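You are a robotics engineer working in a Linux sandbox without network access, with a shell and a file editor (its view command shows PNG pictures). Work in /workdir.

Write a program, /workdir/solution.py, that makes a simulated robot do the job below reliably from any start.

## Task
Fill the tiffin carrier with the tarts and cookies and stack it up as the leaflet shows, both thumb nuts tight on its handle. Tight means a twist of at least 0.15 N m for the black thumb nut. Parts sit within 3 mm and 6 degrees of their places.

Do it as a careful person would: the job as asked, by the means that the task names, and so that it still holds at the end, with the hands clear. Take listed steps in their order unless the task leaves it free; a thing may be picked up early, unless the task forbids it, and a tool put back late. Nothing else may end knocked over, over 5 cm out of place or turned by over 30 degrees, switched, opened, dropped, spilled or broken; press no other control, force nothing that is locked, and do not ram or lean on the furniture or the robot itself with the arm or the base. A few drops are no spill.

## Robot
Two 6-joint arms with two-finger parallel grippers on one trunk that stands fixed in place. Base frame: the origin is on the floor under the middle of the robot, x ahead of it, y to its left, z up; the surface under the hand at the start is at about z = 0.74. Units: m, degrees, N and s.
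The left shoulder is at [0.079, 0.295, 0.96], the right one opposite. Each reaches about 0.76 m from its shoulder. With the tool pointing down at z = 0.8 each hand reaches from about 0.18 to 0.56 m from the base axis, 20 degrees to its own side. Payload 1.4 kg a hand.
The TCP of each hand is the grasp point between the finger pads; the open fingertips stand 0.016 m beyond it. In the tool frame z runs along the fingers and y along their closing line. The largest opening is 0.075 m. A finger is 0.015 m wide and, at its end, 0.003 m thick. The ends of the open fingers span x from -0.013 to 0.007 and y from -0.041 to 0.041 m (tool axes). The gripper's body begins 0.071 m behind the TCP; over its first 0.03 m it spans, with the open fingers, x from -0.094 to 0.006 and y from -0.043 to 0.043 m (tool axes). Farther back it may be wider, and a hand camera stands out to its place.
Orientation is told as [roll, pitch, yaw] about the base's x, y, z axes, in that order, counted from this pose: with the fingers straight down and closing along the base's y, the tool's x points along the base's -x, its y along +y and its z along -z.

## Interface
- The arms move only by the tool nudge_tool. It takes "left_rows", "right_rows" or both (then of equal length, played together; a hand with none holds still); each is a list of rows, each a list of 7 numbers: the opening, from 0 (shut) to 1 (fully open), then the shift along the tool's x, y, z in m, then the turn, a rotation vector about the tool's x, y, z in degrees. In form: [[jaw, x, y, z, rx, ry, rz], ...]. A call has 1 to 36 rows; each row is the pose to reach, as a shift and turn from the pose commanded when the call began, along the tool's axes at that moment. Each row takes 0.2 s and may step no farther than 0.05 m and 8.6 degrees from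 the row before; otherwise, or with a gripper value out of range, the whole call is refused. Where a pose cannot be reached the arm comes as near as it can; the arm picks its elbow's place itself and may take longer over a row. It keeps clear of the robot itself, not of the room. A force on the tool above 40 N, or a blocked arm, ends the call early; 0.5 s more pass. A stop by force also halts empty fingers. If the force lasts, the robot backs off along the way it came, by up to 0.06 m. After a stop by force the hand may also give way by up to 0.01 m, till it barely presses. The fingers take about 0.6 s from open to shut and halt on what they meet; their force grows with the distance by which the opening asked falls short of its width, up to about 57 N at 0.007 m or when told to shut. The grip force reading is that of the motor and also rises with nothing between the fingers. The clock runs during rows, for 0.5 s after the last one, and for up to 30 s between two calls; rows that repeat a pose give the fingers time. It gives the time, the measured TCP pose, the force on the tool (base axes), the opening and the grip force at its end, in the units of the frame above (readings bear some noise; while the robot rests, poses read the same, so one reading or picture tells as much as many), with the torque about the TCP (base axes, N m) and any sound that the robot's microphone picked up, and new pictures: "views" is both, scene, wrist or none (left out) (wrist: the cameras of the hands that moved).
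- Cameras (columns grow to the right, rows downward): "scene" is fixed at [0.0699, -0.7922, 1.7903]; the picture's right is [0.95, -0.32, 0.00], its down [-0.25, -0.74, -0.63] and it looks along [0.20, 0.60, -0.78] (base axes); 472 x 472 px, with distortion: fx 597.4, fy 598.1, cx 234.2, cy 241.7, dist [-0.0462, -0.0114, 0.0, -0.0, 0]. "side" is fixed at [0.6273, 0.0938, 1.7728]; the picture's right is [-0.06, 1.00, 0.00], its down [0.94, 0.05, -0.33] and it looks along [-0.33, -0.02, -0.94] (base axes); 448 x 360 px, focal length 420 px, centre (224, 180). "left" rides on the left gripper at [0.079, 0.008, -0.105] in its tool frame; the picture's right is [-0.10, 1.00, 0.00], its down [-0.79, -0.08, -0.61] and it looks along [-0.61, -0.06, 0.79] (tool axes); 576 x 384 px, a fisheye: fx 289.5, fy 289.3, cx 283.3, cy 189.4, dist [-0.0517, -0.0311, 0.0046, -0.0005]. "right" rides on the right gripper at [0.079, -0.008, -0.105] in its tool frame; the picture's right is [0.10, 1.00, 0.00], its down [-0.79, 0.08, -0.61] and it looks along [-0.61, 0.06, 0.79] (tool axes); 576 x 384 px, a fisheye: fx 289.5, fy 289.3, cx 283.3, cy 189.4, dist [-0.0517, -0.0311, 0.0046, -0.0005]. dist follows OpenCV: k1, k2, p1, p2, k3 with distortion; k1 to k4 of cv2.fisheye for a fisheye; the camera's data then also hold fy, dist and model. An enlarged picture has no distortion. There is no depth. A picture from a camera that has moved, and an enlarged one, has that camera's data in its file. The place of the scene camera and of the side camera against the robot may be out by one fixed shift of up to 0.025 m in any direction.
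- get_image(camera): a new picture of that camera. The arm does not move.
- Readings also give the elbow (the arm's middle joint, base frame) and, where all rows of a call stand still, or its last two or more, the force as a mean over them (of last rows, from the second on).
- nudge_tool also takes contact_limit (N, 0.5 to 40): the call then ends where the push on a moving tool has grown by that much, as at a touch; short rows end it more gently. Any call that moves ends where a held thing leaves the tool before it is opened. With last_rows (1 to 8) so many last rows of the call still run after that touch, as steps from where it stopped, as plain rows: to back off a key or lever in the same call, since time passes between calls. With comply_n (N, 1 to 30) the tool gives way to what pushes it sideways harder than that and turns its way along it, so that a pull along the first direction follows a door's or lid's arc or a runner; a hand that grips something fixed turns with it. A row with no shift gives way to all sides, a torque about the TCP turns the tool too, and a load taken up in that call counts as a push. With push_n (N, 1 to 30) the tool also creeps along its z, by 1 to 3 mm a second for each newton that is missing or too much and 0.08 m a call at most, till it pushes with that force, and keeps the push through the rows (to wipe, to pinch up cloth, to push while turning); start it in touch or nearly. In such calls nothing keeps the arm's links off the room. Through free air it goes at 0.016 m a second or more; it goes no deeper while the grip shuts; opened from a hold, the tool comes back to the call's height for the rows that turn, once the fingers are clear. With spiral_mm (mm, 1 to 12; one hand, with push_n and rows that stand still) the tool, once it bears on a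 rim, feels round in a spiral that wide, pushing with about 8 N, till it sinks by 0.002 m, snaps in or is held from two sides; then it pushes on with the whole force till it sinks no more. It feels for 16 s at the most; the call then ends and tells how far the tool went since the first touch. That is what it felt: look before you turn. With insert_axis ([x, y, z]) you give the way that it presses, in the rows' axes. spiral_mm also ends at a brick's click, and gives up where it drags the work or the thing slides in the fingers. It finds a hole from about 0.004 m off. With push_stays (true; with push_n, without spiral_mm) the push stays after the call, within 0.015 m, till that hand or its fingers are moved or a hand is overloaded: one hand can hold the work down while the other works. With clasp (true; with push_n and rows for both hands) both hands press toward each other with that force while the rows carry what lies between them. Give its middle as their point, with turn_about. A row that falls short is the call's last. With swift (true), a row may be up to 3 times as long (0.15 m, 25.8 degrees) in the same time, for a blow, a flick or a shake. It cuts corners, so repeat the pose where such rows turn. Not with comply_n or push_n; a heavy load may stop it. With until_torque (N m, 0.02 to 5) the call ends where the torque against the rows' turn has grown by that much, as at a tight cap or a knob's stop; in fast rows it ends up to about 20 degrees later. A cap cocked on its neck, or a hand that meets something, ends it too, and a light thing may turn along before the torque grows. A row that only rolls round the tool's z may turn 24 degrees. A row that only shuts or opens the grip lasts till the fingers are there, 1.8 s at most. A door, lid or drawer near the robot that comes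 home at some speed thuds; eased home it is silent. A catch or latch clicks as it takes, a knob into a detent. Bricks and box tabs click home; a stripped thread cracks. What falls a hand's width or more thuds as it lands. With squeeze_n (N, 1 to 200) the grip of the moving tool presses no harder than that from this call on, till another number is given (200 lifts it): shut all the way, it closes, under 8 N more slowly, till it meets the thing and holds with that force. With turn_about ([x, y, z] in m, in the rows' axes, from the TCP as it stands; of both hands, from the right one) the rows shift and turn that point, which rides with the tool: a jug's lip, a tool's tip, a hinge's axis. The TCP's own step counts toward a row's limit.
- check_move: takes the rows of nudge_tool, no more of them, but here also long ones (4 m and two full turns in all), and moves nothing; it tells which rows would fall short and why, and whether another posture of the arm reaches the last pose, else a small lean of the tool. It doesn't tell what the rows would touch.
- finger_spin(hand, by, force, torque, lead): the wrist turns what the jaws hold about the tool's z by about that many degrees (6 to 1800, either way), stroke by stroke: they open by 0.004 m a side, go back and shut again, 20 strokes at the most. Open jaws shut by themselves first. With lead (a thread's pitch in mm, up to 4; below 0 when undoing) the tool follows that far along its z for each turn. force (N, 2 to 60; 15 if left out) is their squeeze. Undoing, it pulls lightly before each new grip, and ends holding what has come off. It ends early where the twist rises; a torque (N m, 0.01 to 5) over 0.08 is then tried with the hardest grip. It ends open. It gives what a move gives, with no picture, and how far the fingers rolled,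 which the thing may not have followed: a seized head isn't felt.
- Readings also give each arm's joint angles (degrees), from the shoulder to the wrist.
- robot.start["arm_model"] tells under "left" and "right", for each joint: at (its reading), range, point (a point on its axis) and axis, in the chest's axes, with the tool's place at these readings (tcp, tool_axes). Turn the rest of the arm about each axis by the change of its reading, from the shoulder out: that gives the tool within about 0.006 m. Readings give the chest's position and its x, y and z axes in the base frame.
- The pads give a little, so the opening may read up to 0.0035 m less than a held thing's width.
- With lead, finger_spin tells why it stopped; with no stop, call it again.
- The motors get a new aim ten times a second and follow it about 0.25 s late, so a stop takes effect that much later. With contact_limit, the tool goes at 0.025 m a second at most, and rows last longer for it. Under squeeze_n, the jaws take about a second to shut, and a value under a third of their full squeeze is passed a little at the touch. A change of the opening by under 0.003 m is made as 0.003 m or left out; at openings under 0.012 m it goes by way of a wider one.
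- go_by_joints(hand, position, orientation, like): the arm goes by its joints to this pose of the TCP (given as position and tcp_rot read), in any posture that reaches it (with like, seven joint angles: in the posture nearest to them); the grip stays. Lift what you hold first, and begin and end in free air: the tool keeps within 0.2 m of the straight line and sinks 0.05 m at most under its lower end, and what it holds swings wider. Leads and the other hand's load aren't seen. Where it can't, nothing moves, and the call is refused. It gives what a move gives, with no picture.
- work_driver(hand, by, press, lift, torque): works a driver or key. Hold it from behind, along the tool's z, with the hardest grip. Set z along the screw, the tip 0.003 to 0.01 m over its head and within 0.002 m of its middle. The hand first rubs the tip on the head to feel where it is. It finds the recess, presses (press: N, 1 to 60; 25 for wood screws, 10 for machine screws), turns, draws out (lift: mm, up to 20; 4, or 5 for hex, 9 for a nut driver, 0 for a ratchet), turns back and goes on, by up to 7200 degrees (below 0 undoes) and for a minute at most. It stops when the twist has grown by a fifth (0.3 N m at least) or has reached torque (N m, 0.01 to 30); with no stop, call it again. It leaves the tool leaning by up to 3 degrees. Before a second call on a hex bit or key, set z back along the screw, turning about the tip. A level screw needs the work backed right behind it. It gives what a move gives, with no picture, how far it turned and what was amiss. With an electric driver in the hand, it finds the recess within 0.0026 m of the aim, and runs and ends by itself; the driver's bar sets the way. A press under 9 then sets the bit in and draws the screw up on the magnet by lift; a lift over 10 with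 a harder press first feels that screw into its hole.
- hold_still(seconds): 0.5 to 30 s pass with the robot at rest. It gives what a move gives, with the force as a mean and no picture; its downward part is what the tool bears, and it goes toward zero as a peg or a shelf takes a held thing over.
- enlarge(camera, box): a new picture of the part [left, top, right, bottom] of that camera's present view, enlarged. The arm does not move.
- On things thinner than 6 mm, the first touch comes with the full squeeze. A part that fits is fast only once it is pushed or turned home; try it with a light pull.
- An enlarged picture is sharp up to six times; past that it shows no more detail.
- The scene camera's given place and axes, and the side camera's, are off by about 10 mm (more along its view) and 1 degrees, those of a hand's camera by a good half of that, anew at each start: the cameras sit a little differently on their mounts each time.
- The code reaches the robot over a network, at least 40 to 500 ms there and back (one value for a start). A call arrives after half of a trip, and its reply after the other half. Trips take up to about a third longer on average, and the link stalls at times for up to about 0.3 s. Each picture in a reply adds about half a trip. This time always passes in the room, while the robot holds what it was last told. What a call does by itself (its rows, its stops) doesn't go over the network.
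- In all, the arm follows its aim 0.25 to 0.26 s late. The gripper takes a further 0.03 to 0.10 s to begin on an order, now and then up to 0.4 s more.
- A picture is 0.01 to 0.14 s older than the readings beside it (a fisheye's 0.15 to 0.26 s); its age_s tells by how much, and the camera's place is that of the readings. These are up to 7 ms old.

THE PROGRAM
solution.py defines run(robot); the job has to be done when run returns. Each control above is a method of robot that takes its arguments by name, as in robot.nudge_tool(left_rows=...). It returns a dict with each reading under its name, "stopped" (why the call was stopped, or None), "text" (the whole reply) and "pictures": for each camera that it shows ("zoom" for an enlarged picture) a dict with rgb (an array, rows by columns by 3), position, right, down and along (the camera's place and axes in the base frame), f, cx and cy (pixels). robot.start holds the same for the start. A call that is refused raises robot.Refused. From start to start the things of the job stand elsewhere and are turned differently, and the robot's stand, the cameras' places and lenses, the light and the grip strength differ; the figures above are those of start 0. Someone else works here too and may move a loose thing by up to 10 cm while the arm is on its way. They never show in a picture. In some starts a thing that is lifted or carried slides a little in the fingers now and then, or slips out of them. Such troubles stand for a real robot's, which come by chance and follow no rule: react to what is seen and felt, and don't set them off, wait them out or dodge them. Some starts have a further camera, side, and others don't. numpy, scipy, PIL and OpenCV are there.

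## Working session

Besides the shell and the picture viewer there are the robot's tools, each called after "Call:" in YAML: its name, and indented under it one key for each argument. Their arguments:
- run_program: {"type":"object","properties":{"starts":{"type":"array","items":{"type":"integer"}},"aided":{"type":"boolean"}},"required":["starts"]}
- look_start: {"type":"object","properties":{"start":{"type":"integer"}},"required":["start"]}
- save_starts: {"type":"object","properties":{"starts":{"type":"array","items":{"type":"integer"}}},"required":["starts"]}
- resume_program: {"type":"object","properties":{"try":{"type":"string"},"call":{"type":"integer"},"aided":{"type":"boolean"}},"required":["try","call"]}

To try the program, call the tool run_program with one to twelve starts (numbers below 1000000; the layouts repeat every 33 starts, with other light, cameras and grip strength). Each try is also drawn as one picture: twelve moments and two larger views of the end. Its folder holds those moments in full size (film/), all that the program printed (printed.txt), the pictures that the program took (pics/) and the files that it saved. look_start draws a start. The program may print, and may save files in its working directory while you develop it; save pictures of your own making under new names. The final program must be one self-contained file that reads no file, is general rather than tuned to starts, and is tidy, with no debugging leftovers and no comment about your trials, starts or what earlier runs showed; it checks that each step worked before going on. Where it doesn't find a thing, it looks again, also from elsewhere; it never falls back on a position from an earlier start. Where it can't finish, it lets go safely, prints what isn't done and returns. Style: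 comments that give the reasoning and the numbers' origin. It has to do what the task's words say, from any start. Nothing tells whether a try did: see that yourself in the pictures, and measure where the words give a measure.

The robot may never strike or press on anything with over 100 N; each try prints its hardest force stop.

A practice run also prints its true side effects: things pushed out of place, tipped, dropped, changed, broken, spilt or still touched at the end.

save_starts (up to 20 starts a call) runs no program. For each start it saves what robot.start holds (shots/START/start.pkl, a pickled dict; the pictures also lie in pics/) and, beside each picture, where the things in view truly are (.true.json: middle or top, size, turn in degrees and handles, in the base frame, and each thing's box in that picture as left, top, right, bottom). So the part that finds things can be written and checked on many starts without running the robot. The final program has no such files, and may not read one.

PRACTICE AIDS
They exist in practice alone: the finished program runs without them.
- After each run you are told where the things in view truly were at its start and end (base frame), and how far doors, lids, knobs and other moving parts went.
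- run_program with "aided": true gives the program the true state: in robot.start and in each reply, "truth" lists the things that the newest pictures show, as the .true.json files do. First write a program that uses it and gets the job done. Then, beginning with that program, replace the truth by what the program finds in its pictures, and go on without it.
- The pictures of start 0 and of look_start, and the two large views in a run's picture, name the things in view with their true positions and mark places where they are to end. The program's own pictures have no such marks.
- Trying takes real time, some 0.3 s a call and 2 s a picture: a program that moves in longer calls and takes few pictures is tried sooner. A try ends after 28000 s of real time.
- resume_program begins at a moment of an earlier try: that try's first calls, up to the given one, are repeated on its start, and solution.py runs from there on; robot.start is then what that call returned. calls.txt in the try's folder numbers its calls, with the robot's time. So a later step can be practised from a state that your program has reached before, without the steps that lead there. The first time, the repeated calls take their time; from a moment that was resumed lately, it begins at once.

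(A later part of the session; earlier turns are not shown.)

```bash
cd /workdir; cat src/f_find.py
```

```text
# ---------------------------------------------------------------------------------------------
# Finding the parts. Nearly all of them are upright drums, so each picture is laid on a grid over
# the table and searched for their outlines: the far half of the top rim and the near half of the foot.
# ---------------------------------------------------------------------------------------------
CELL = 2 * MM
GRID_X, GRID_Y = np.arange(0.10, 0.86, CELL), np.arange(-0.56, 0.66, CELL)  # a little more than the hands reach
GROUND = grid(GRID_X, GRID_Y).reshape(len(GRID_X), len(GRID_Y), 2)
# Radius, and the heights of the foot and of the rim (mm). A pastry may stand on the table or on the board.
DRUMS = {"tier": [(55, 30, 30)], "disc": [(56, 2, 6)], "small": [(14, 2, 14), (14, 10, 22), (11.6, 6, 16)],
         "eye": [(9, 2, 6)]}


def ground(height):
    return np.dstack([GROUND, np.full(GROUND.shape[:2], TABLE + height)])


def cell_of(points):
    cells = np.round((np.asarray(points)[..., :2] - GROUND[0, 0]) / CELL).astype(int)
    return tuple(np.moveaxis(np.clip(cells, 0, np.array(GROUND.shape[:2]) - 1), -1, 0))


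def sees_well(view, points):
    """Shown, and from no more than 55 degrees off the vertical."""
    return view.shows(points) & (unit(view.eye - points)[..., 2] > 0.57)


# Log colour as redness, blueness (both against green) and brightness.
TINT = np.array([[1, 0, 1 / 3], [-1, -1, 1 / 3], [0, 1, 1 / 3]], np.float32)

# The parts' tints against the table, as measured in the hands' pictures.
TINTS = {"green": (-0.21, -0.18, -0.3), "yellow": (0.11, -0.39, -0.2), "pink": (0.28, 0.04, -0.1), "lid": (-0.28, 0.33, -0.1),
         "pineapple": (0.28, -0.66, -0.3), "chocolate": (0.18, -0.09, -0.7), "cashew": (0.33, -0.42, -0.3), "nut": (0.01, 0.01, -0.9)}
TIERS, PASTRIES = ("green", "yellow", "pink"), ("pineapple", "chocolate", "cashew")


def find_table_tint(arm, views):
    """Colours are judged against the bare table, which fills most of the middle of the room's picture."""
    points = ground(0)[::5, ::5].reshape(-1, 3)
    points = points[(abs(points[:, :2] - [0.5, 0.05]) < [0.2, 0.3]).all(1)]
    tints = np.concatenate([v.sample(v.log, v.project(points))[sees_well(v, points)] for v in views if v.arm is arm]) @ TINT
    usual = norm(tints[:, :2] - np.median(tints[:, :2], 0)) < 0.1
    arm.table_tint = np.median(tints[usual], 0)


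def tint_at(view, points):
    return view.sample(view.log, view.project(points)) @ TINT - view.arm.table_tint


def tint_of(views, points):
    """The middling tint of these points in the views that show them, or None."""
    tints = np.concatenate([tint_at(v, points)[sees_well(v, points)] for v in views])
    return np.median(tints, 0) if len(tints) >= len(points) / 3 else None


def ring(xy, radius, height, count=24):
    a = np.arange(count) * 2 * np.pi / count
    return np.c_[xy[0] + radius * np.cos(a), xy[1] + radius * np.sin(a), np.full(count, TABLE + height)]


def ground_edges(view, height):
    """For 8 directions across an edge, how clearly each cell lies on one at this height; and where that is seen."""
    points = ground(height)
    pixels, seen = view.project(points), sees_well(view, points)
    per_x, per_y = (d[seen] for d in np.gradient(pixels, axis=(0, 1)))
    column, row = np.round(pixels[seen]).astype(int).T
    maps, edges = view.edge_map(1.0), np.zeros((8, *seen.shape), np.uint8)
    for k in range(8):
        tangent = per_y * math.cos(k * np.pi / 8) - per_x * math.sin(k * np.pi / 8)
        edges[k][seen] = maps[np.round(np.arctan2(tangent[:, 0], -tangent[:, 1]) * 8 / np.pi).astype(int) % 8, row, column]
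    return edges, seen


def drum_scores(view, families):
    """For each family of drums and each cell: how much of such an outline shows there, and how much could."""
    levels = {z: ground_edges(view, z * MM) for z in {z for drums in families.values() for drum in drums for z in drum[1:]}}
    scores = {}
    for family, drums in families.items():
        found = []
        for radius, foot, rim in drums:
            count = 16 if radius < 20 else 48
            total, seen = np.zeros((2, *GROUND.shape[:2]), np.uint16)
            for a in np.arange(count) * 2 * np.pi / count:
                out = np.array([math.cos(a), math.sin(a)])
                far, k = (GRID_X[:, None] - view.eye[0]) * out[0] > (view.eye[1] - GRID_Y) * out[1], round(a * 8 / np.pi) % 8
                slide = tuple(np.round(-out * radius * MM / CELL).astype(int))
                total += np.where(far, np.roll(levels[rim][0][k], slide, (0, 1)), np.roll(levels[foot][0][k], slide, (0, 1)))
                seen += np.roll(levels[rim][1], slide, (0, 1))
            found.append(total / np.float32(255 * count))
        scores[family] = np.max(found, 0), seen / np.float32(count)
    return scores


def joint_scores(views, families):
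    sums = dict.fromkeys(families, 0)
    for view in views:
        for family, (total, seen) in drum_scores(view, families).items():
            sums[family] += np.array([total * seen, seen ** 2])
    return {family: shown / (showable + 0.2) for family, (shown, showable) in sums.items()}


def peaks(score, apart, least):
    """The places and heights of a map's summits, the highest first."""
    score, found = score.copy(), []
    while score.max() > least and len(found) < 60:
        i, j = np.unravel_index(score.argmax(), score.shape)
        found.append((GROUND[i, j], score[i, j]))
        cv2.circle(score, (int(j), int(i)), round(apart / CELL), 0, -1)
    return found


def coloured_parts(views, scores, least):
    """Where the tiers and the lid are: for each, the best outline of its size that has its hue all round."""
    found = {}
    for family, names, radius, height in (("tier", TIERS, 54.5, 22), ("disc", ["lid"], 42, 4)):
        for xy, _ in peaks(scores[family], 60 * MM, least):
            points = ring(xy, radius * MM, height * MM)
            tints = np.concatenate([tint_at(v, points)[sees_well(v, points), :2] for v in views])
            for name in names:
                alike = (unit(tints) @ unit(np.array(TINTS[name][:2])) > 0.95) & (norm(tints) > 0.1)
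                if alike.sum() > 0.5 * max(len(tints), len(points)):
                    found.setdefault(name, xy)
    return found


# How far the joints' readings (degrees) and the tool's place are off as a rule; the wrist is the worst.
ERROR_SPREAD = np.array([1.0, 1.0, 1.0, 3.5, 2.5, 2.5, 4 * MM, 4 * MM, 4 * MM])


def camera_motion(view):
    """How the camera moves (six numbers) with each of its arm's nine errors, these in units of their spread."""
    arm, errors, columns = view.arm, view.arm.errors, []
    for change in np.diag(ERROR_SPREAD) / 100:
        arm.set_errors(errors + change)
        columns.append(gap(view.T, arm.pose_at(view.angles) @ arm.mount) * 100)
    arm.set_errors(errors)
    return np.array(columns).T


def set_errors(arms, views, errors):
    for arm, own in zip(arms, errors.reshape(-1, 9)):
        arm.set_errors(own * ERROR_SPREAD)
    for view in views:
        view.T = view.arm.pose_at(view.angles) @ view.arm.mount


def landmarks(view):
    """Rows of pixel, height and kind for the drums that this one view shows beyond doubt."""
    scores = {family: total / np.maximum(seen, 0.85) for family, (total, seen) in drum_scores(view, DRUMS).items()}
    rows = []
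    for name, xy in coloured_parts([view], scores, 0.42).items():
        rows.append((*xy, TABLE + (4 if name == "lid" else 30) * MM, 1 + list(TINTS).index(name)))
        scores["small"][norm(GROUND - xy) < 85 * MM] = 0
    rows += [(*xy, TABLE + 11 * MM, 0) for xy, _ in peaks(scores["small"], 24 * MM, 0.6)]
    rows = np.array(rows).reshape(-1, 4)
    return np.c_[view.project(rows[:, :3]), rows[:, 2:]]


def align_views(arms, views):
    """Find the arms' errors as those with which all views put the landmarks in the same places."""
    for arm in arms:
        find_table_tint(arm, views)
    marks = [landmarks(view) for view in views]
    owner = np.concatenate([np.full(len(m), k) for k, m in enumerate(marks)])
    kind = np.concatenate(marks)[:, 3]
    pairs = (owner[:, None] != owner) & (kind[:, None] == kind)
    side = np.array([arms.index(views[k].arm) for k in owner])

    def places():
        points, motions = [], []
        for view, m in zip(views, marks):
            P, way, motion = view.on_level(m[:, :2], m[:, 2:3]), view.rays(m[:, :2]), camera_motion(view).T
            d = motion[:, :3] + np.cross(np.radians(motion[:, 3:]), (P - view.eye)[:, None])
            d = d[..., :2] - d[..., 2:] * (way[:, :2] / way[:, 2:])[:, None]  # back along the ray to its level
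            points.append(P[:, :2])
            motions.append(np.kron(np.eye(2)[arms.index(view.arm)], d.transpose(0, 2, 1)))
        return np.concatenate(points), np.concatenate(motions)

    def anneal(P, J, base, errors, allowed, widths):
        """Near landmarks are taken for the same one, ever more strictly, and drawn together."""
        for width in widths:
            now = P + J @ (errors - base)
            near = np.exp(-0.5 * (norm(now[:, None] - now) / width) ** 2) * allowed
            i, j = np.nonzero(near > 0.02)
            weight = np.sqrt(near[i, j] / (near.sum(1)[i] + 1))[:, None] / (0.5 * width + MM)
            A, b = ((J[i] - J[j]) * weight[..., None]).reshape(-1, 18), ((now[j] - now[i]) * weight).ravel()
            errors = errors + np.linalg.solve(A.T @ A + np.eye(18), A.T @ b - errors)
        return near.sum() - errors @ errors / 2, errors

    errors, (P, J) = np.zeros(18), places()
    for k in range(2):
        starts = [errors + np.kron(np.eye(2)[k], [0, 0, 0, a, b, 0, 0, 0, 0]) for a in span(1.5, 0.75) for b in span(1.5, 1.5)]
        own = pairs & (side[:, None] == k) & (side == k)
        errors[9 * k:9 * k + 9] = max((anneal(P, J, 0, e, own, np.geomspace(18, 5, 10) * MM) for e in starts),
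                                      key=lambda found: found[0])[1][9 * k:9 * k + 9]
    for widths in (np.geomspace(14, 5, 10), np.full(5, 4.0)):
        set_errors(arms, views, errors)
        errors = anneal(*places(), errors, errors, pairs, widths * MM)[1]
    set_errors(arms, views, errors)


def adjust(arms, views, things):
    """Refine the arms' errors and the things' places together, on all the edges in all the views."""
    rest = 18 + 6 * len(things)
    outlines = [(n, k, outline) for n, thing in enumerate(things) for view, outline in thing.outlines(good_views(thing, views))
                for k in [views.index(view)]]
    # Tall parts stand level on the table. A pastry may be on the board or lean on it. Each view has a little play of its own.
    loose = [[50 * MM, 50 * MM, *((5 * MM, 5, 5) if t.kind == "pastry" else (0.1 * MM, 0.05, 0.05)), 20] for t in things]
    spread = np.r_[np.ones(18), np.ravel(loose), np.tile([0.7 * MM] * 3 + [0.15] * 3, len(views))]
    x = np.zeros(len(spread))
    x[:18] = np.concatenate([arm.errors / ERROR_SPREAD for arm in arms])
    first = [thing.T for thing in things]
    for reach in (4, 4, 3, 3, 2.5, 2, 2, 1.5):
        H, g = np.diag(1 / spread ** 2), -x / spread ** 2
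        motions = [camera_motion(view) for view in views]
        for n, k, outline in outlines:
            thing, view = things[n], views[k]
            A, b, _ = edge_equations(view, thing.T, outline, pos(thing.T), reach * MM)
            lever = np.cross(np.eye(3), pos(thing.T) - view.eye).T * math.radians(1)
            own = -np.c_[A[:, :3], A[:, 3:] + A[:, :3] @ lever]  # the camera's move is the thing's, reversed
            A = np.c_[own @ motions[k], A, own]
            columns = np.r_[9 * arms.index(view.arm) + np.arange(9), 18 + 6 * n + np.arange(6), rest + 6 * k + np.arange(6)]
            H[np.ix_(columns, columns)] += A.T @ A / 4
            g[columns] += A.T @ b / 4
        x += np.linalg.solve(H, g)
        set_errors(arms, views, x[:18])
        for view, d in zip(views, x[rest:].reshape(-1, 6)):
            view.T = nudged(view.T, d)
        for thing, T, d in zip(things, first, x[18:rest].reshape(-1, 6)):
            thing.T = nudged(T, d)


def good_views(thing, views, most=14):
    corners = thing.corners()
    shown = [(sees_well(v, corners).mean() / norm(v.eye - thing.middle), v) for v in views if sees_well(v, corners).mean() > 0.4]
    return [v for _, v in sorted(shown, key=lambda s: -s[0])[:most]]


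def standing(name, kind, xy, views, yaws=range(0, 180, 15), shape=None, reach=4 * MM):
    """The part that stands on the table near xy, turned the way that suits its edges best, and its score."""
    steps = grid(span(reach, 2 * MM), span(reach, 2 * MM), [0], [0], [0], span(7.5, 2.5))
    best = Thing(name, kind, flat([*xy, TABLE]), shape), 0.0
    for yaw in yaws:
        thing = Thing(name, kind, flat([*xy, TABLE], yaw), shape)
        for d, score in search(thing.T, thing.outlines(good_views(thing, views, 4)), pos(thing.T), steps, 1.2 * MM, keep=1):
            if score > best[1]:
                best = thing.at(nudged(thing.T, d)), score
    return best


def share(views, height, test):
    """For each cell, the share of the views in which its tint at this height passes the test."""
    points = ground(height)
    seen = np.array([sees_well(v, points) for v in views])
    return (np.array([test(tint_at(v, points)) for v in views]) & seen).sum(0) / np.maximum(seen.sum(0), 1).astype(np.float32)


def disc(radius):
    return cv2.getStructuringElement(cv2.MORPH_ELLIPSE, (2 * round(radius / CELL) + 1,) * 2)


def is_grey(tint):
    """The bare table, in light or shade, and steel."""
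    return (norm(tint[..., :2]) < 0.09) & (tint[..., 2] > -0.55)


def is_wood(tint):
    return (tint[..., 0] > 0.12) & (tint[..., 1] < -0.6 * tint[..., 0]) & (tint[..., 1] > -2 * tint[..., 0])


def find_handles(views, eye_scores, free):
    """The handle has two eyes 132 mm apart and, between them and 50 mm up, a grip of brown wood."""
    brown = share(views, 50 * MM, lambda tint: tint[..., 0] > 0.1)
    brown = cv2.blur(cv2.morphologyEx(brown, cv2.MORPH_TOPHAT, disc(20 * MM)), (5, 5))  # wide stretches of wood drop out
    eye_scores = cv2.dilate(eye_scores, disc(CELL))
    yaws = np.arange(0, 180, 3)
    slides = np.round(np.c_[np.cos(np.radians(yaws)), np.sin(np.radians(yaws))] * ROD_X / CELL).astype(int)
    best, yaw_at = np.zeros((2, *brown.shape))
    for yaw, d in zip(yaws, slides):
        both = np.roll(eye_scores, d, (0, 1)) * np.roll(eye_scores, -d, (0, 1))
        best, yaw_at = np.maximum(best, both), np.where(both > best, yaw, yaw_at)
    return [standing("handle", "handle", xy, views, [yaw_at[cell_of(xy)]])
            for xy, _ in peaks(np.sqrt(best) * brown * free, 20 * MM, 0.1)[:12]]


def top_tint(views, xy):
    return tint_of(views, np.r_[ring(xy, 9 * MM, 14 * MM), ring(xy, 4 * MM, 14 * MM, 8)])


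def footprint(things, grow):
    mask = np.zeros(GROUND.shape[:2], np.uint8)
    for thing in things:
        cv2.fillConvexPoly(mask, cv2.convexHull(np.stack(cell_of(thing.balls())[::-1], -1).astype(np.int32)), 1)
    return cv2.dilate(mask, disc(grow)) > 0


def find_things(views, wanted, known=()):
    """The parts that these aligned views show on the table: the wanted large ones, and all small ones."""
    scores = joint_scores(views, DRUMS)
    for family in scores:
        scores[family][footprint(known, 3 * MM)] = 0
    things = [standing(name, "lid" if name == "lid" else "tier", xy, views)[0]
              for name, xy in coloured_parts(views, scores, 0.3).items() if name in wanted]
    # The true base and handle score about 0.48, their best look-alikes about 0.3.
    if "base" in wanted:
        steel = cv2.blur(share(views, BASE_HEIGHT, is_grey), (30, 30)) > 0.8
        places = peaks(scores["disc"] * steel * ~footprint(things, 0), 50 * MM, 0.2)[:6]
        things += best_of([standing("base", "base", xy, views) for xy, _ in places], 0.36)
    if "handle" in wanted:
        things += best_of(find_handles(views, scores["eye"], ~footprint([*things, *known], 0)), 0.36)
    # A small part stands by itself on the table or the board, unlike a print on a carton or a label.
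    floor = share(views, 0, lambda tint: is_grey(tint) | is_wood(tint))
    solid = np.concatenate([t.balls() for t in (*things, *known)] + [np.zeros((1, 4))])
    reached = np.min([norm(GROUND - view.arm.kin.waist[:2]) for view in views], 0) < 0.76
    for xy, score in peaks(scores["small"] * reached, 22 * MM, 0.48):
        tint = top_tint(views, xy)
        around = ring(xy, 26 * MM, 0)
        around = around[around[:, 0] >= min(BEAM_FACE + 0.02, xy[0])]  # the table ends about under the beam
        alone = floor[cell_of(around)].mean() > 0.5 and (norm(solid[:, :2] - xy) - solid[:, 3]).min() > 8 * MM
        if tint is not None and alone and not is_grey(tint):
            misfit, name = min((norm((tint - TINTS[n]) * [1, 1, 0.25]), n) for n in (*PASTRIES, "nut"))
            things.append(Thing(name, "nut" if name == "nut" else "pastry", flat([*xy, TABLE + (0 if name == "nut" else 3 * MM)])))
            things[-1].doubt = misfit + max(0.65 - score, 0)
    return things


def find_again(carrier, top, views):
    """The carrier, stacked up to top, at its last place or as far from it as a person would move it."""
    near = norm(GROUND - pos(carrier.T)[:2]) < 0.15
    score = joint_scores(views, {"carrier": [(56, 2, round(top / MM))]})["carrier"] * near
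    places = [pos(carrier.T)[:2]] + [xy for xy, _ in peaks(score, 30 * MM, 0.2)[:3]]
    return best_of([standing("base", "base", xy, views, shape=carrier.shape) for xy in places], 0.3)


def best_of(scored, least):
    return [thing for thing, score in sorted(scored, key=lambda s: -s[1])[:1] if score > least]


def columns(mask, height, ball):
    """Balls over the top and the sides of a prism with this footprint."""
    step = round(1.5 * ball / CELL)
    inner = cv2.erode(mask.astype(np.uint8), disc(ball))
    side = GROUND[(inner > cv2.erode(inner, disc(CELL)))][::2]
    rows = [np.c_[xy, np.full((len(xy), 2), [TABLE + z, ball])]
            for xy, z in [(GROUND[::step, ::step][inner[::step, ::step] > 0], height - ball)]
            + [(side, z) for z in np.arange(height - ball, 0, -1.5 * ball)]]
    return np.concatenate(rows)


def find_clutter(views, things):
    """Balls that fill the board and whatever else stands about, and the cells where the table is bare."""
    own = footprint(things, 12 * MM)
    wood = cv2.morphologyEx((share(views, BOARD_HEIGHT, is_wood) > 0.5).astype(np.uint8), cv2.MORPH_OPEN, disc(25 * MM))
    pieces, labels = cv2.connectedComponents(wood)
    board = np.zeros_like(wood)
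    for label in range(1, pieces):
        cells = np.argwhere(labels == label)
        if norm(GROUND[tuple(cells.T)].mean(0) - np.mean([pos(t.T)[:2] for t in things if t.kind == "pastry"], 0)) < 0.2:
            cv2.fillConvexPoly(board, cv2.boxPoints(cv2.minAreaRect(cells[:, ::-1].astype(np.float32))).round().astype(np.int32), 1)
    open_table = ~footprint(things, 30 * MM) & (GROUND[..., 0] > 0.27)  # nearer, the views may show the robot's dark stand

    def dark(tint):
        mask = (tint[..., 2] < -0.55) & (tint[..., 0] < 0.03) & open_table
        return cv2.morphologyEx(mask.astype(np.uint8), cv2.MORPH_CLOSE, disc(45 * MM)) > 0

    # The only tall thing among the parts is the dark printer. Its edges, where they are found, bound it better than its colour.
    tall = cv2.morphologyEx(((share(views, 40 * MM, dark) > 0.7) & ~own).astype(np.uint8), cv2.MORPH_OPEN, disc(25 * MM)) > 0
    dim = share(views, 60 * MM, lambda tint: (tint[..., 2] < -0.3) & (tint[..., 0] < 0.05)) * (GROUND[..., 0] > 0.27)
    places = [xy for xy, _ in peaks(cv2.blur(dim, (55, 55)), 0.07, 0.2)[:4]]
    printer = best_of([standing("printer", "printer", xy, views, [0], reach=40 * MM) for xy in places], 0.42)
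    if printer:
        tall = tall & ~footprint(printer, 40 * MM) | footprint(printer, 2 * MM)
    else:
        tall = (cv2.dilate(tall.astype(np.uint8), disc(40 * MM)) > 0) & ~own
    # Between the parts' own places there is surely table, and neither its edge nor the leaflet.
    between = np.zeros_like(wood)
    cv2.fillConvexPoly(between, cv2.convexHull(np.argwhere(own)[:, ::-1].astype(np.int32)), 1)
    bare = (between > 0) & (board == 0) & (cv2.dilate(tall.astype(np.uint8), disc(20 * MM)) == 0)
    return np.r_[columns(board, BOARD_HEIGHT, 4 * MM), columns(tall, 72 * MM, 6 * MM)], board > 0, bare


def resting(thing, floor):
    """The thing, let down or raised till it touches this floor."""
    balls = thing.balls()
    return thing.at(raised(thing.T, floor - (balls[:, 2] - balls[:, 3]).min()))


# Bands round a small part (their radii and heights, and the surface's normal there, outward and upward)
# and each kind's hue on them: its underside, its wall, the rim of its top and the middle of its top.
BANDS = (np.arange(2, 10.1, 2), 0, 0, -1), (13.9, np.arange(2, 12.1, 2), 1, -0.14), (11, 19, 0.4, 1), (1.5, 20.3, 0, 1)
HUES = {"pineapple": ((0.15, -0.9), (0.15, -0.9), (0.24, -0.64), (0.55, -0.81)), "chocolate": ((0.27, -0.11),) * 4,
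        "cashew": ((0.85, -0.03), (0.85, -0.03), (0.36, -0.49), (0.36, -0.49)), "nut": ((0.0, 0.0),) * 4}
OUTWARD = np.array([turn(z=yaw)[:3, 0] for yaw in np.arange(32) * 360 / 32])


def band_points(thing, view, radii, heights, outward, upward):
    """A band's points (along it by across it), and which of them face the camera."""
    points = (np.reshape(radii, (-1, 1)) * OUTWARD[:, None] + np.reshape(heights, (-1, 1)) * UP) * MM
    points = apply(thing.T, points * thing.shape.high / SHAPES["pastry"].high)
    normals = unit(outward * OUTWARD + upward * UP) @ thing.T[:3, :3].T
    return points, view.shows(points) & (dot(normals[:, None], unit(view.eye - points)) > 0.3)


def icing_misfit(thing, view):
    """A chocolate tart is one brown all over, but for a thin white ring of 9.5 mm radius on its top."""
    def on_white_line(points):
        steps = 1.5 * MM * OUTWARD[::4] @ view.T[:3, :3].T
        around = tint_at(view, points[..., None, :] + steps)[..., 2]
        return tint_at(view, points)[..., 2] - np.maximum(around[..., :4], around[..., 4:]).min(-1) > 0.3

    points, facing = band_points(thing, view, np.arange(7, 12, 0.5), 19.8, 0.2, 1)
    missing = (facing.all(1) & ~on_white_line(points).any(1)).sum() / max(facing.all(1).sum(), 12)
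    bare = np.concatenate([points[facing] for points, facing in (band_points(thing, view, *band) for band in BANDS[:2])])
    return min(missing + (on_white_line(bare).sum() / 10 if len(bare) else 0), 1)


def likeness(thing, view):
    """How unlike its best name the thing's colours are (0 is a match, 0.5 another colour), and that name."""
    misfits = {name: [] for name in HUES if (name == "nut") == (thing.kind == "nut")}
    for k, band in enumerate(BANDS):
        points, facing = band_points(thing, view, *band)
        if facing.mean() > 0.1:
            hues = tint_at(view, points[facing])[:, :2]
            hue = np.median(hues, 0)
            mottle = 2 * norm(hues - hue).mean() if k == 0 else 0  # unlike any top, an underside is plain
            for name in misfits:
                misfits[name].append(norm(hue - HUES[name][k]) / (norm(HUES[name][k]) + 0.3) + mottle)
    misfit, name = min((np.mean(found or 1.0), name) for name, found in misfits.items())
    return misfit + (0.4 * icing_misfit(thing, view) if name == "chocolate" else 0), name


def examine(thing, view, others=()):
    """How a small part near thing's place lies: upright, leaning, on its side or upside down.

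    Gives the part as seen, a score (0.6 for a true part, under 0.3 for anything else) and its lead over any other way up.
    """
    tries, middle = [], thing.middle
    steps = steps_around(view, middle, 15 * MM, 5 * MM, 1.25 * MM)
    for tilt, ways in ((0, 1), (26, 8), (82, 16), (155, 6), (180, 1)):
        for yaw in np.arange(ways) * 360 / ways:
            guess = thing.at(flat(middle, yaw) @ turn(y=tilt) @ shift(*-thing.shape.middle))
            for d, score in search(guess.T, guess.outlines([view], others), middle, steps, 0.7 * MM, keep=1):
                guess = guess.at(nudged(guess.T, d))
                tries.append((score + (tilt in (0, 180)) - 0.3 * likeness(guess, view)[0], guess))
    fits = []
    for _, guess in sorted(tries, key=lambda t: -t[0])[:9]:
        guess.T, support = fit(guess, [view], [4 * MM] * 3 + [8] * 3, others)
        misfit, guess.name = likeness(guess, view)
        fits.append((support - 0.6 * misfit, guess))
    score, best = max(fits, key=lambda f: f[0])
    return best, score, score - max([s for s, other in fits if other.T[:3, 2] @ best.T[:3, 2] < 0.8], default=0.0)
```

```bash
cd /workdir; cat src/d_arm.py src/e_grasp.py; cat dev/p.sh dev/v.py
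```

```text
# ---------------------------------------------------------------------------------------------
# The arms.
# ---------------------------------------------------------------------------------------------
JOINTS = [0, 1, 3, 4, 5, 6]  # the third of the seven readings is no joint on this arm
BENT_ELBOW = 20.0  # the elbow reads 14 degrees when straight; near that it is slow to answer
FRICTION = np.array([0.2, 0.3, 0.22, 0.22, 0.22, 0.22])  # degrees that each joint trails its aim by, as read
# A sway of the aims that dies away leaves each joint in the middle of that band; with these signs the
# joints' sways mostly cancel at the fingers.
SHAKE = np.outer([0.5, -0.5, 0.4, -0.35, 0.3, -0.25, 0.2, -0.1, 0], [1, 1, -1, 1, 1, 1])


class Kinematics:
    """A waist, three parallel pitch joints, a wrist swing and a roll; the last two axes meet."""

    def __init__(self, model, chest):
        self.at = np.array(model["at"], float)[JOINTS]
        self.limits = np.array(model["range"], float)[JOINTS]
        self.limits[2, 0] = BENT_ELBOW
        self.points = points = np.array(model["point"], float)[JOINTS] + chest
        self.axes = unit(np.array(model["axis"], float)[JOINTS])
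        self.home = shift(*(np.array(model["tcp"]) + chest))
        self.home[:3, :3] = Rotation.from_matrix(np.array(model["tool_axes"]).T).as_matrix()
        self.waist = points[0]
        wrist = points[5] + self.axes[5] * ((points[4] - points[5]) @ self.axes[5])
        self.wrist = apply(inv(self.home), wrist)
        out = np.cross(self.axes[1], UP)
        shoulder, elbow, bend, end = (complex((p - self.waist) @ out, p[2]) for p in (*points[1:4], wrist))
        self.shoulder, self.links = shoulder, (abs(elbow - shoulder), abs(bend - elbow), abs(end - bend))
        self.signs = np.sign([self.axes[0, 2], -1, 1, 1, self.axes[4] @ out, -self.axes[5, 2]])
        self.zero = np.zeros(6)
        self.zero = self.solve(self.home) - self.at

    def forward(self, angles):
        T = np.eye(4)
        for point, axis, angle in zip(self.points, self.axes, angles - self.at):
            joint = turn(*axis * angle)
            joint[:3, 3] = point - joint[:3, :3] @ point
            T = T @ joint
        return T @ self.home

    def solve(self, T):
        """The joint angles, elbow up, for one tool pose or many; out of reach the arm is straight."""
        x, y, fingers = T[..., :3, 0], T[..., :3, 1], T[..., :3, 2]
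        wrist = T[..., :3, :3] @ self.wrist + T[..., :3, 3]
        level = (wrist - self.waist) * [1, 1, 0]
        out = unit(level)
        left = np.cross(UP, out)
        swing_axis = unit(np.cross(fingers, left))
        pitch = np.arctan2(fingers[..., 2], dot(fingers, out))  # the last link points the way the fingers do
        upper, fore, last = self.links
        reach = norm(level) + 1j * wrist[..., 2] - last * np.exp(1j * pitch) - self.shoulder
        elbow = np.arccos(np.clip((abs(reach) ** 2 - upper ** 2 - fore ** 2) / (2 * upper * fore), -1, 1))
        rise = np.angle(reach) + np.arctan2(fore * np.sin(elbow), upper + fore * np.cos(elbow))
        angles = [np.arctan2(out[..., 1], out[..., 0]), rise, elbow, rise - elbow - pitch,
                  np.arcsin(dot(fingers, left)), np.arctan2(dot(y, swing_axis), -dot(x, swing_axis))]
        return np.degrees(np.stack(angles, -1)) * self.signs - self.zero


class Arm:
    """One arm with its gripper and its camera. Its poses are true ones, as far as it is calibrated."""

    def __init__(self, robot, side):
        self.robot, self.side = robot, side
        self.kin = Kinematics(robot.start["arm_model"][side], np.array(robot.start["chest position"]))
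        self.load = self.held = None  # the part in the hand, and its pose in the tool frame
        self.grasp = self.origin = None  # how it was taken, and from where
        self.take(robot.start)
        self.opening = OPEN
        self.lead = np.zeros(6)  # how far each joint's aim is ahead of the joint
        self.snags = []  # postures that it could not get to
        self.lens = View(robot.start["pictures"][side], np.eye(4))
        self.mount = self.told_mount = inv(self.read) @ reported_camera(robot.start["pictures"][side])
        self.set_errors(np.zeros(9))

    def set_errors(self, errors):
        """Six errors of the joints' readings, and the error of the tool's place in the start posture."""
        self.errors = errors
        self.offset = shift(*(errors[6:] + pos(self.kin.home) - pos(self.kin.forward(self.kin.at + errors[:6]))))

    def find_mount(self, pictures):
        """The camera sits up to a centimetre off its told place; the fingers' outline in its pictures tells how."""
        sides = [FINGER_CORNERS * [1, s, 1] + [0, s * self.width / 2, 0] for s in SIDES]
        lines = [line(corners[a], corners[b]) for corners in sides for a, b in FINGER_EDGES]
        outline = tuple(np.concatenate(part) for part in zip(*lines))
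        seen = [(View(picture, self.told_mount), outline) for picture in pictures]
        eye, still = pos(self.told_mount), np.eye(4)
        steps = steps_around(seen[0][0], TIP, 15 * MM, 15 * MM, MM)
        spread = np.array([5 * MM] * 3 + [0.35] * 3)
        tries = [refine(shift(*d[:3]), seen, still, spread, eye, (2, 2, 1.4, 1, 1, 0.7, 0.7))
                 for d, _ in search(still, seen, eye, steps, 0.7 * MM)]
        self.mount = inv(max(tries, key=lambda t: t[1])[0]) @ self.told_mount

    def take(self, reply):
        self.read = shift(*reply[self.side + "_position"]) @ TOOL_DOWN
        self.read[:3, :3] = Rotation.from_euler("xyz", reply[self.side + "_tcp_rot"], degrees=True).as_matrix() @ self.read[:3, :3]
        self.width = reply[self.side + "_grip_width"]
        self.reply = reply
        self.take_angles(self.kin.solve(self.read))

    def take_angles(self, angles):
        self.angles = angles
        if self.load:
            self.load.T = self.T @ self.held

    def pose_at(self, angles):
        return self.offset @ self.kin.forward(angles + self.errors[:6])

    def angles_for(self, T):
        return self.kin.solve(inv(self.offset) @ T) - self.errors[:6]

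    @property
    def T(self):
        return self.pose_at(self.angles)

    def spare(self, T):
        """Degrees that each joint has to spare at T (one pose or many); those of a nearly straight elbow count for less."""
        angles = self.angles_for(T)
        return np.minimum((angles - self.kin.limits[:, 0]) * [1, 1, 0.6, 1, 1, 1], self.kin.limits[:, 1] - angles)

    def margin(self, T):
        return self.spare(T).min(-1)

    def within_reach(self, T, margin=8.0):
        """T, moved to or from the waist as far as shoulder and elbow need for this margin, and turned as far as the wrist does."""
        out = unit((pos(T) - self.kin.waist) * [1, 1, 0])
        poses = np.array([shift(*out * d) @ T for d in sorted(span(0.15, 0.005), key=abs)])
        angles = self.angles_for(poses[np.minimum(self.spare(poses)[:, 1:3].min(1), margin).argmax()])
        return self.pose_at(np.clip(angles, *(self.kin.limits + [margin, -margin]).T))

    def call(self, name, **arguments):
        reply = getattr(self.robot, name)(**arguments)
        self.take(reply)
        return reply

    def play(self, steps, **options):
        """Play rows, given as poses relative to the tool; tells whether they ran to their end."""
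        rows = [[self.opening / OPEN, *pos(S), *Rotation.from_matrix(S[:3, :3]).as_rotvec(degrees=True)] for S in steps]
        reply = self.call("nudge_tool", **{self.side + "_rows": np.round(rows, 6).tolist()}, **options)
        if self.load and "left the tool" in (reply["stopped"] or ""):
            raise Lost("the %s slipped in the fingers" % self.load.name)
        return not reply["stopped"]

    def follow(self, path, pace=0.03, rest=1, shake=False, **options):
        """Go through the poses at up to pace (m) a row, setting out and arriving gently.

        Rows are reckoned from the measured pose, so whatever the soft joints fell short by is made up.
        """
        path = [self.T, *path]
        gaps = [gap(a, b) for a, b in zip(path, path[1:])]
        rows = np.cumsum([0] + [max(norm(d[:3]) / pace, norm(d[3:]) / 7, 1e-6) for d in gaps])
        count = math.ceil(rows[-1] + min(2.4, 2 * rows[-1]))
        strides = [min(1, 0.3 * (k + 1), 0.3 * (count - k)) for k in range(count)]
        angles = self.angles
        push = np.clip(abs(self.angles_for(path[-1]) - angles) / FRICTION - 1, 0, 1)  # small moves would overshoot
        aims = [self.kin.forward(angles + self.lead)]
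        for at in np.cumsum(strides) / sum(strides) * rows[-1]:
            i = min(np.searchsorted(rows, at) - 1, len(gaps) - 1)
            before, angles = angles, self.angles_for(nudged(path[i], gaps[i] * (at - rows[i]) / (rows[i + 1] - rows[i])))
            # A joint that turns back stays put until its aim has crossed the band of its friction.
            self.lead = np.clip(self.lead + push * (angles - before), -FRICTION, FRICTION)
            aims.append(self.kin.forward(angles + self.lead))
        if shake:
            aims += [self.kin.forward(angles + sway) for sway in SHAKE]
        aims += aims[-1:] * rest
        done = all(self.play([inv(aims[i]) @ T for T in aims[i + 1:i + 37]], **options) for i in range(0, len(aims) - 1, 36))
        self.lead = np.zeros(6) if shake else np.clip(self.lead + angles - self.angles, -FRICTION, FRICTION)
        return done

    def settle(self, T, within=0.5 * MM, tries=4):
        """Close the last millimetres to T, which friction and sag leave."""
        for _ in range(tries):
            d = gap(self.T @ shift(*TIP), T @ shift(*TIP))
            if norm(d[:3]) < within and norm(d[3:]) < 0.5:
                break
            self.follow([T], rest=0, shake=True)
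            self.confirm(T, 9 * MM)

    def confirm(self, T, within):
        """Make sure that the hand has got to T; going on against what stopped it would only press harder."""
        if norm(pos(self.T) - pos(T)) > within:
            self.snags.append(self.angles_for(T))
            raise Failed("the %s hand fell short of its goal" % self.side)

    def play_poses(self, start, poses, **options):
        """Move the aim as from start through the poses; unlike follow, this keeps up any push that is on."""
        aims = [self.kin.forward(angles) for angles in self.angles_for(np.array([start, *poses]))]
        return self.play([inv(aims[0]) @ T for T in aims[1:]], **options)

    def press(self, depth):
        """Lower the aim by depth, so that the hand bears on what it meets; a depth below 0 takes that back."""
        self.play_poses(self.T, [raised(self.T, -depth * k / 4) for k in range(1, 5)])

    def grip(self, opening, **options):
        self.opening = opening
        self.play([np.eye(4)] * 3, **options)

    def holds(self):
        """Whether the part keeps the shut fingers apart; they give, and so does a pastry."""
        return 0.4 * self.grasp.width < self.width < self.grasp.width + 3 * MM

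    def picture(self):
        return self.robot.get_image(camera=self.side)["pictures"][self.side]

    def look(self, around):
        """A view from this hand's camera, enlarged to the points around.

        A picture is older than the readings beside it, so it is taken again if the arm was still creeping.
        """
        self.lens.T = self.T @ self.mount
        u = np.clip(self.lens.project(around), 0, self.lens.size - 1)
        middle, half = (u.min(0) + u.max(0)) / 2, max(np.ptp(u, axis=0).max() / 2, 40)
        box = np.r_[np.maximum(middle - half, 0), np.minimum(middle + half, self.lens.size)].astype(int).tolist()
        for _ in range(4):
            before, view = pos(self.T), self.view_of(self.robot.enlarge(camera=self.side, box=box)["pictures"]["zoom"], self.width)
            self.take_angles(view.angles)
            if norm(pos(self.T) - before) < 0.6 * MM:
                break
        return view

    def view_of(self, picture, opening):
        angles = self.kin.solve(reported_camera(picture) @ inv(self.told_mount))
        T = self.pose_at(angles)
        view = View(picture, T @ self.mount)
        view.arm, view.angles = self, angles
        for piece in Gripper.at(opening).seen:
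            view.block(apply(T, piece))
        return view


# ---------------------------------------------------------------------------------------------
# Grasps, and how well an arm can make them.
# ---------------------------------------------------------------------------------------------
class Grasp:
    """The tool's pose in a part's frame, with the pads' point depth (mm) behind the tips at point (mm)."""

    def __init__(self, point, yaw, tilt, depth, width, spare, roll=0.0, cost=0.0):
        self.T = tool(np.array(point) * MM, yaw, tilt, roll) @ shift(z=depth * MM - TIP[2])
        self.width, self.opening = width * MM, min(OPEN, (width + spare) * MM)
        self.parting = (width + spare / 2) * MM  # enough to let go
        self.cost = cost


def righting(z, width):
    """Grasps from every side, for a small part that lies on its side or on its head."""
    return [Grasp((0, 0, z), 0, tilt, depth, width, 12, cost=cost)
            for tilt in range(-180, 180, 5) if abs(tilt - 15) > 35 for depth, cost in ((5.5, 1), (3.5, 2.5))]


def stretching(z, width):
    """Shallow grasps with the flattest hand whose camera stays off the table, for a small part at the end of the reach."""
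    return [Grasp(turn(z=yaw)[:3, :3] @ [-short, 0, z + higher], yaw, tilt, depth, width, 12, cost=cost) for yaw in (-5, 0, 5)
            for tilt, depth, higher, short, cost in ((50, 4, 0, 0, 6), (53, 3, 1, 0, 12), (55, 2, 3, 0, 18), (55, 1, 3, 2.5, 26),
                                                     (55, 1, 3, 5, 38))]


TILTS = (0, 10, 20, 26, 32, 37, 42, 47)  # at 55 degrees the camera is down on the table
BACK_TILTS = (-30, -20, -10)  # the other way, the fingers' roots are down on it at 37
GRASPS = {
    # The bare base is light enough to be carried by the top of a rod.
    "base": [Grasp((ROD_X / MM, 0, 105), yaw, tilt, 5, 6, 22, cost=abs(abs(yaw) - 90) / 45)
             for yaw in (-135, -110, -90, -70, 70, 90, 110, 135, 180) for tilt in TILTS],
    # A tier is pinched by a divider, clear of the crossing one, with the tips' lower corner 1 mm over the floor.
    "tier": [Grasp(turn(z=yaw)[:3, :3] @ [along, 0, 5 + 5.5 * math.sin(math.radians(tilt))], yaw, tilt, 0, 3, 16)
             for yaw in (0, 90) for tilt in TILTS for along in (-15, 19) if along < 0 or tilt >= 20]
            # Its wall gives a worse hold, but one that can be had farther off.
            + [Grasp(turn(z=yaw)[:3, :3] @ [0, 54.5 * side, 24], yaw, tilt, 4, 3, 16, cost=tilt / 6)
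               for yaw in range(-60, 61, 15) for side in SIDES for tilt in (40, 47, 52, 57)],
    "lid": [Grasp((0, 0, 19.5), yaw, tilt, 7, 19.6, 16) for yaw in range(0, 180, 15) for tilt in TILTS],
    "handle": [Grasp((0, 0, 47), 90, tilt, 10, 57.6, 16) for tilt in TILTS]
              + [Grasp((0, 0, 49.5), 0, tilt, 8, 18, 16, cost=0.5) for tilt in TILTS],
    "nut": [Grasp((0, 0, 12), 0, tilt, 6, 23.7, 14) for tilt in BACK_TILTS + TILTS] + stretching(12.5, 23.7) + righting(11.5, 23.7),
    # A pastry is held by the rim of its cup. The cup's wall leans by 8 degrees, so the hand may, too.
    "pastry": [Grasp((0, 0, 13.4), 0, tilt, 5.5, 29.4, 12, roll, cost=abs(roll) / 20 + 2 * (tilt < -20))
               for tilt in BACK_TILTS + TILTS for roll in (-8, 0, 8)] + stretching(13.4, 29.4) + righting(12, 29.4),
}
# A pastry keeps a dent from about 7 N on. A set squeeze is passed at the touch; measured, that is least near 1.8 N.
SQUEEZE = {"nut": 30, "pastry": 1.8}  # any other part gets 200 N, which lifts the limit
ROUND = np.array([turn(z=yaw) for yaw in range(0, 360, 15)])
SYMMETRIES = {kind: ROUND if kind in ("nut", "pastry") else ROUND[::12] for kind in SHAPES}
SLIMMEST = tool([0, 0, 0], 0, 20)[2, :3]  # the tool's direction along which the fingers taper evenly
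# The robot's own body with the margin that check_move keeps: the beam, and a column under each shoulder.
BODY = np.concatenate([np.c_[centres, np.full(len(centres), radius)] for centres, radius in (
    (grid([0.155], span(0.55, 0.01), np.linspace(0.807, 0.84, 4)), 0.01),
    (grid(np.arange(0.03, 0.15, 0.02), span(0.56, 0.02), [0.835]), 0.015),
    (grid([0.06], [-0.3, 0.3], np.arange(0.85, 1.06, 0.03)), 0.055))])


def near_balls(balls, point, reach=0.27):
    return balls[(norm(balls[:, :3] - point) < reach) & (balls[:, 2] + balls[:, 3] > point[2] - 0.03)]


def in_sight(eye, point, balls):
    """Whether nothing but a tier's wall or a low neighbour stands between the eye and a point."""
    balls = balls[(balls[:, 2] > point[2] + 0.025) | (norm(balls[:, :3] - point) > 0.08)]
    way = point - eye
    along = np.clip((balls[:, :3] - eye) @ way / (way @ way), 0, 1)
    return (norm(balls[:, :3] - eye - along[:, None] * way) > balls[:, 3] + along * 0.012).all()


def slant_cost(poses):
    """On the carrier a small part is steered by a look down on it, which fails as the camera's line of sight flattens."""
    return (np.maximum(np.degrees(np.arccos(poses[:, 2, :3] @ unit(CAMERA))) - 55, 0) / 7) ** 2


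def best_pose(arm, poses, opening, balls, lift, extra=0.0, watched=None, most=np.inf):
    """The cost and the index of the cheapest of these tool poses; the cost grows as room, reach and sight run out.

    The hand comes down from lift above, and has to see the point watched, or else what lies between its fingers.
    Poses that cost more than most are passed over.
    """
    hand = Gripper.at(opening)
    above = hand.lowest(poses) > TABLE
    if not above.any():
        return np.inf, None
    high = lifted(poses, lift)
    angles, high_angles, margin = arm.angles_for(poses), arm.angles_for(high), np.minimum(arm.margin(poses), arm.margin(high))
    costs = extra + (np.maximum(16 - margin, 0) / 12) ** 2 + ((angles[:, 4] - 90) / 45) ** 2 + (angles[:, 5] / 130) ** 2
    # Under some 35 degrees of bend the elbow creeps, and the hand is a centimetre from where it is read.
    costs += (np.maximum(46 - np.minimum(angles, high_angles)[:, 2], 0) / 5.5) ** 2
    costs += 2 * (1 - poses[:, 2, :3] @ SLIMMEST) + 0.4 * np.minimum(abs(angles - arm.angles).max(1) / 40, 1)
    costs += sum(30 * (np.minimum(abs(angles - snag), abs(high_angles - snag)).max(1) < 8) for snag in arm.snags)
    costs[(margin < 0) | ~above] = np.inf
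    best = np.inf, None
    for i in np.argsort(costs):
        if costs[i] >= most:
            break
        T, room = poses[i], hand.clearance(poses[i], balls)
        if T[0, 3] < BEAM_FACE + 0.22:  # on its way down the camera has to get past the beam
            room = min(room, *(hand.clearance(lifted(T, h), BODY) for h in (0.025, 0.05, 0.075, 0.1)))
        cost = costs[i] + (max(7 * MM - room, 0) / (2.5 * MM)) ** 2 + 40 * (room < -MM)  # grazing is the last resort
        if room > -3 * MM and cost < most:
            # Only the fingertips are steered by eye, so what stands farther from them gets twice the berth.
            beyond = balls[(norm(balls[:, :3] - pos(T)) > 0.05) & (balls[:, 0] > BEAM_FACE)]
            cost += (max(14 * MM - hand.clearance(T, beyond), 0) / (5 * MM)) ** 2
            point = pos(T) if watched is None else watched
            cost += 6 * sum(not in_sight(pos(lifted(T, h) @ arm.mount), point, balls) for h in (min(lift, 0.045), 0.0))
            if cost < most:
                best, most = (cost, i), cost
    return best


#!/bin/bash
# p.sh RUN from to
awk -v a=$2 -v b=$3 '{n=$1; if ($1=="=====") n=$NF; gsub(/\[/,"",n)} n+0>=a && !f {f=1} n+0>b && f {exit} f' /workdir/runs/$1/log.txt | cut -c1-${W:-200} | grep -v "${X:-^ stock}"
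import sys, cv2, numpy as np
run=sys.argv[1]; ids=sys.argv[2].split(','); nc=int(sys.argv[3]) if len(sys.argv)>3 else 3; sc=float(sys.argv[4]) if len(sys.argv)>4 else 1
ims=[cv2.imread('/workdir/runs/%s/o_%04d.jpg'%(run,int(i))) for i in ids]
ims=[cv2.resize(i,None,fx=sc,fy=sc,interpolation=cv2.INTER_AREA) for i in ims]
h=max(i.shape[0] for i in ims); w=max(i.shape[1] for i in ims); nr=-(-len(ims)//nc)
W=np.zeros((nr*h,nc*w,3),np.uint8)
for k,i in enumerate(ims): W[k//nc*h:k//nc*h+i.shape[0],k%nc*w:k%nc*w+i.shape[1]]=i
cv2.imwrite('/tmp/a.png',W); print(W.shape)
```

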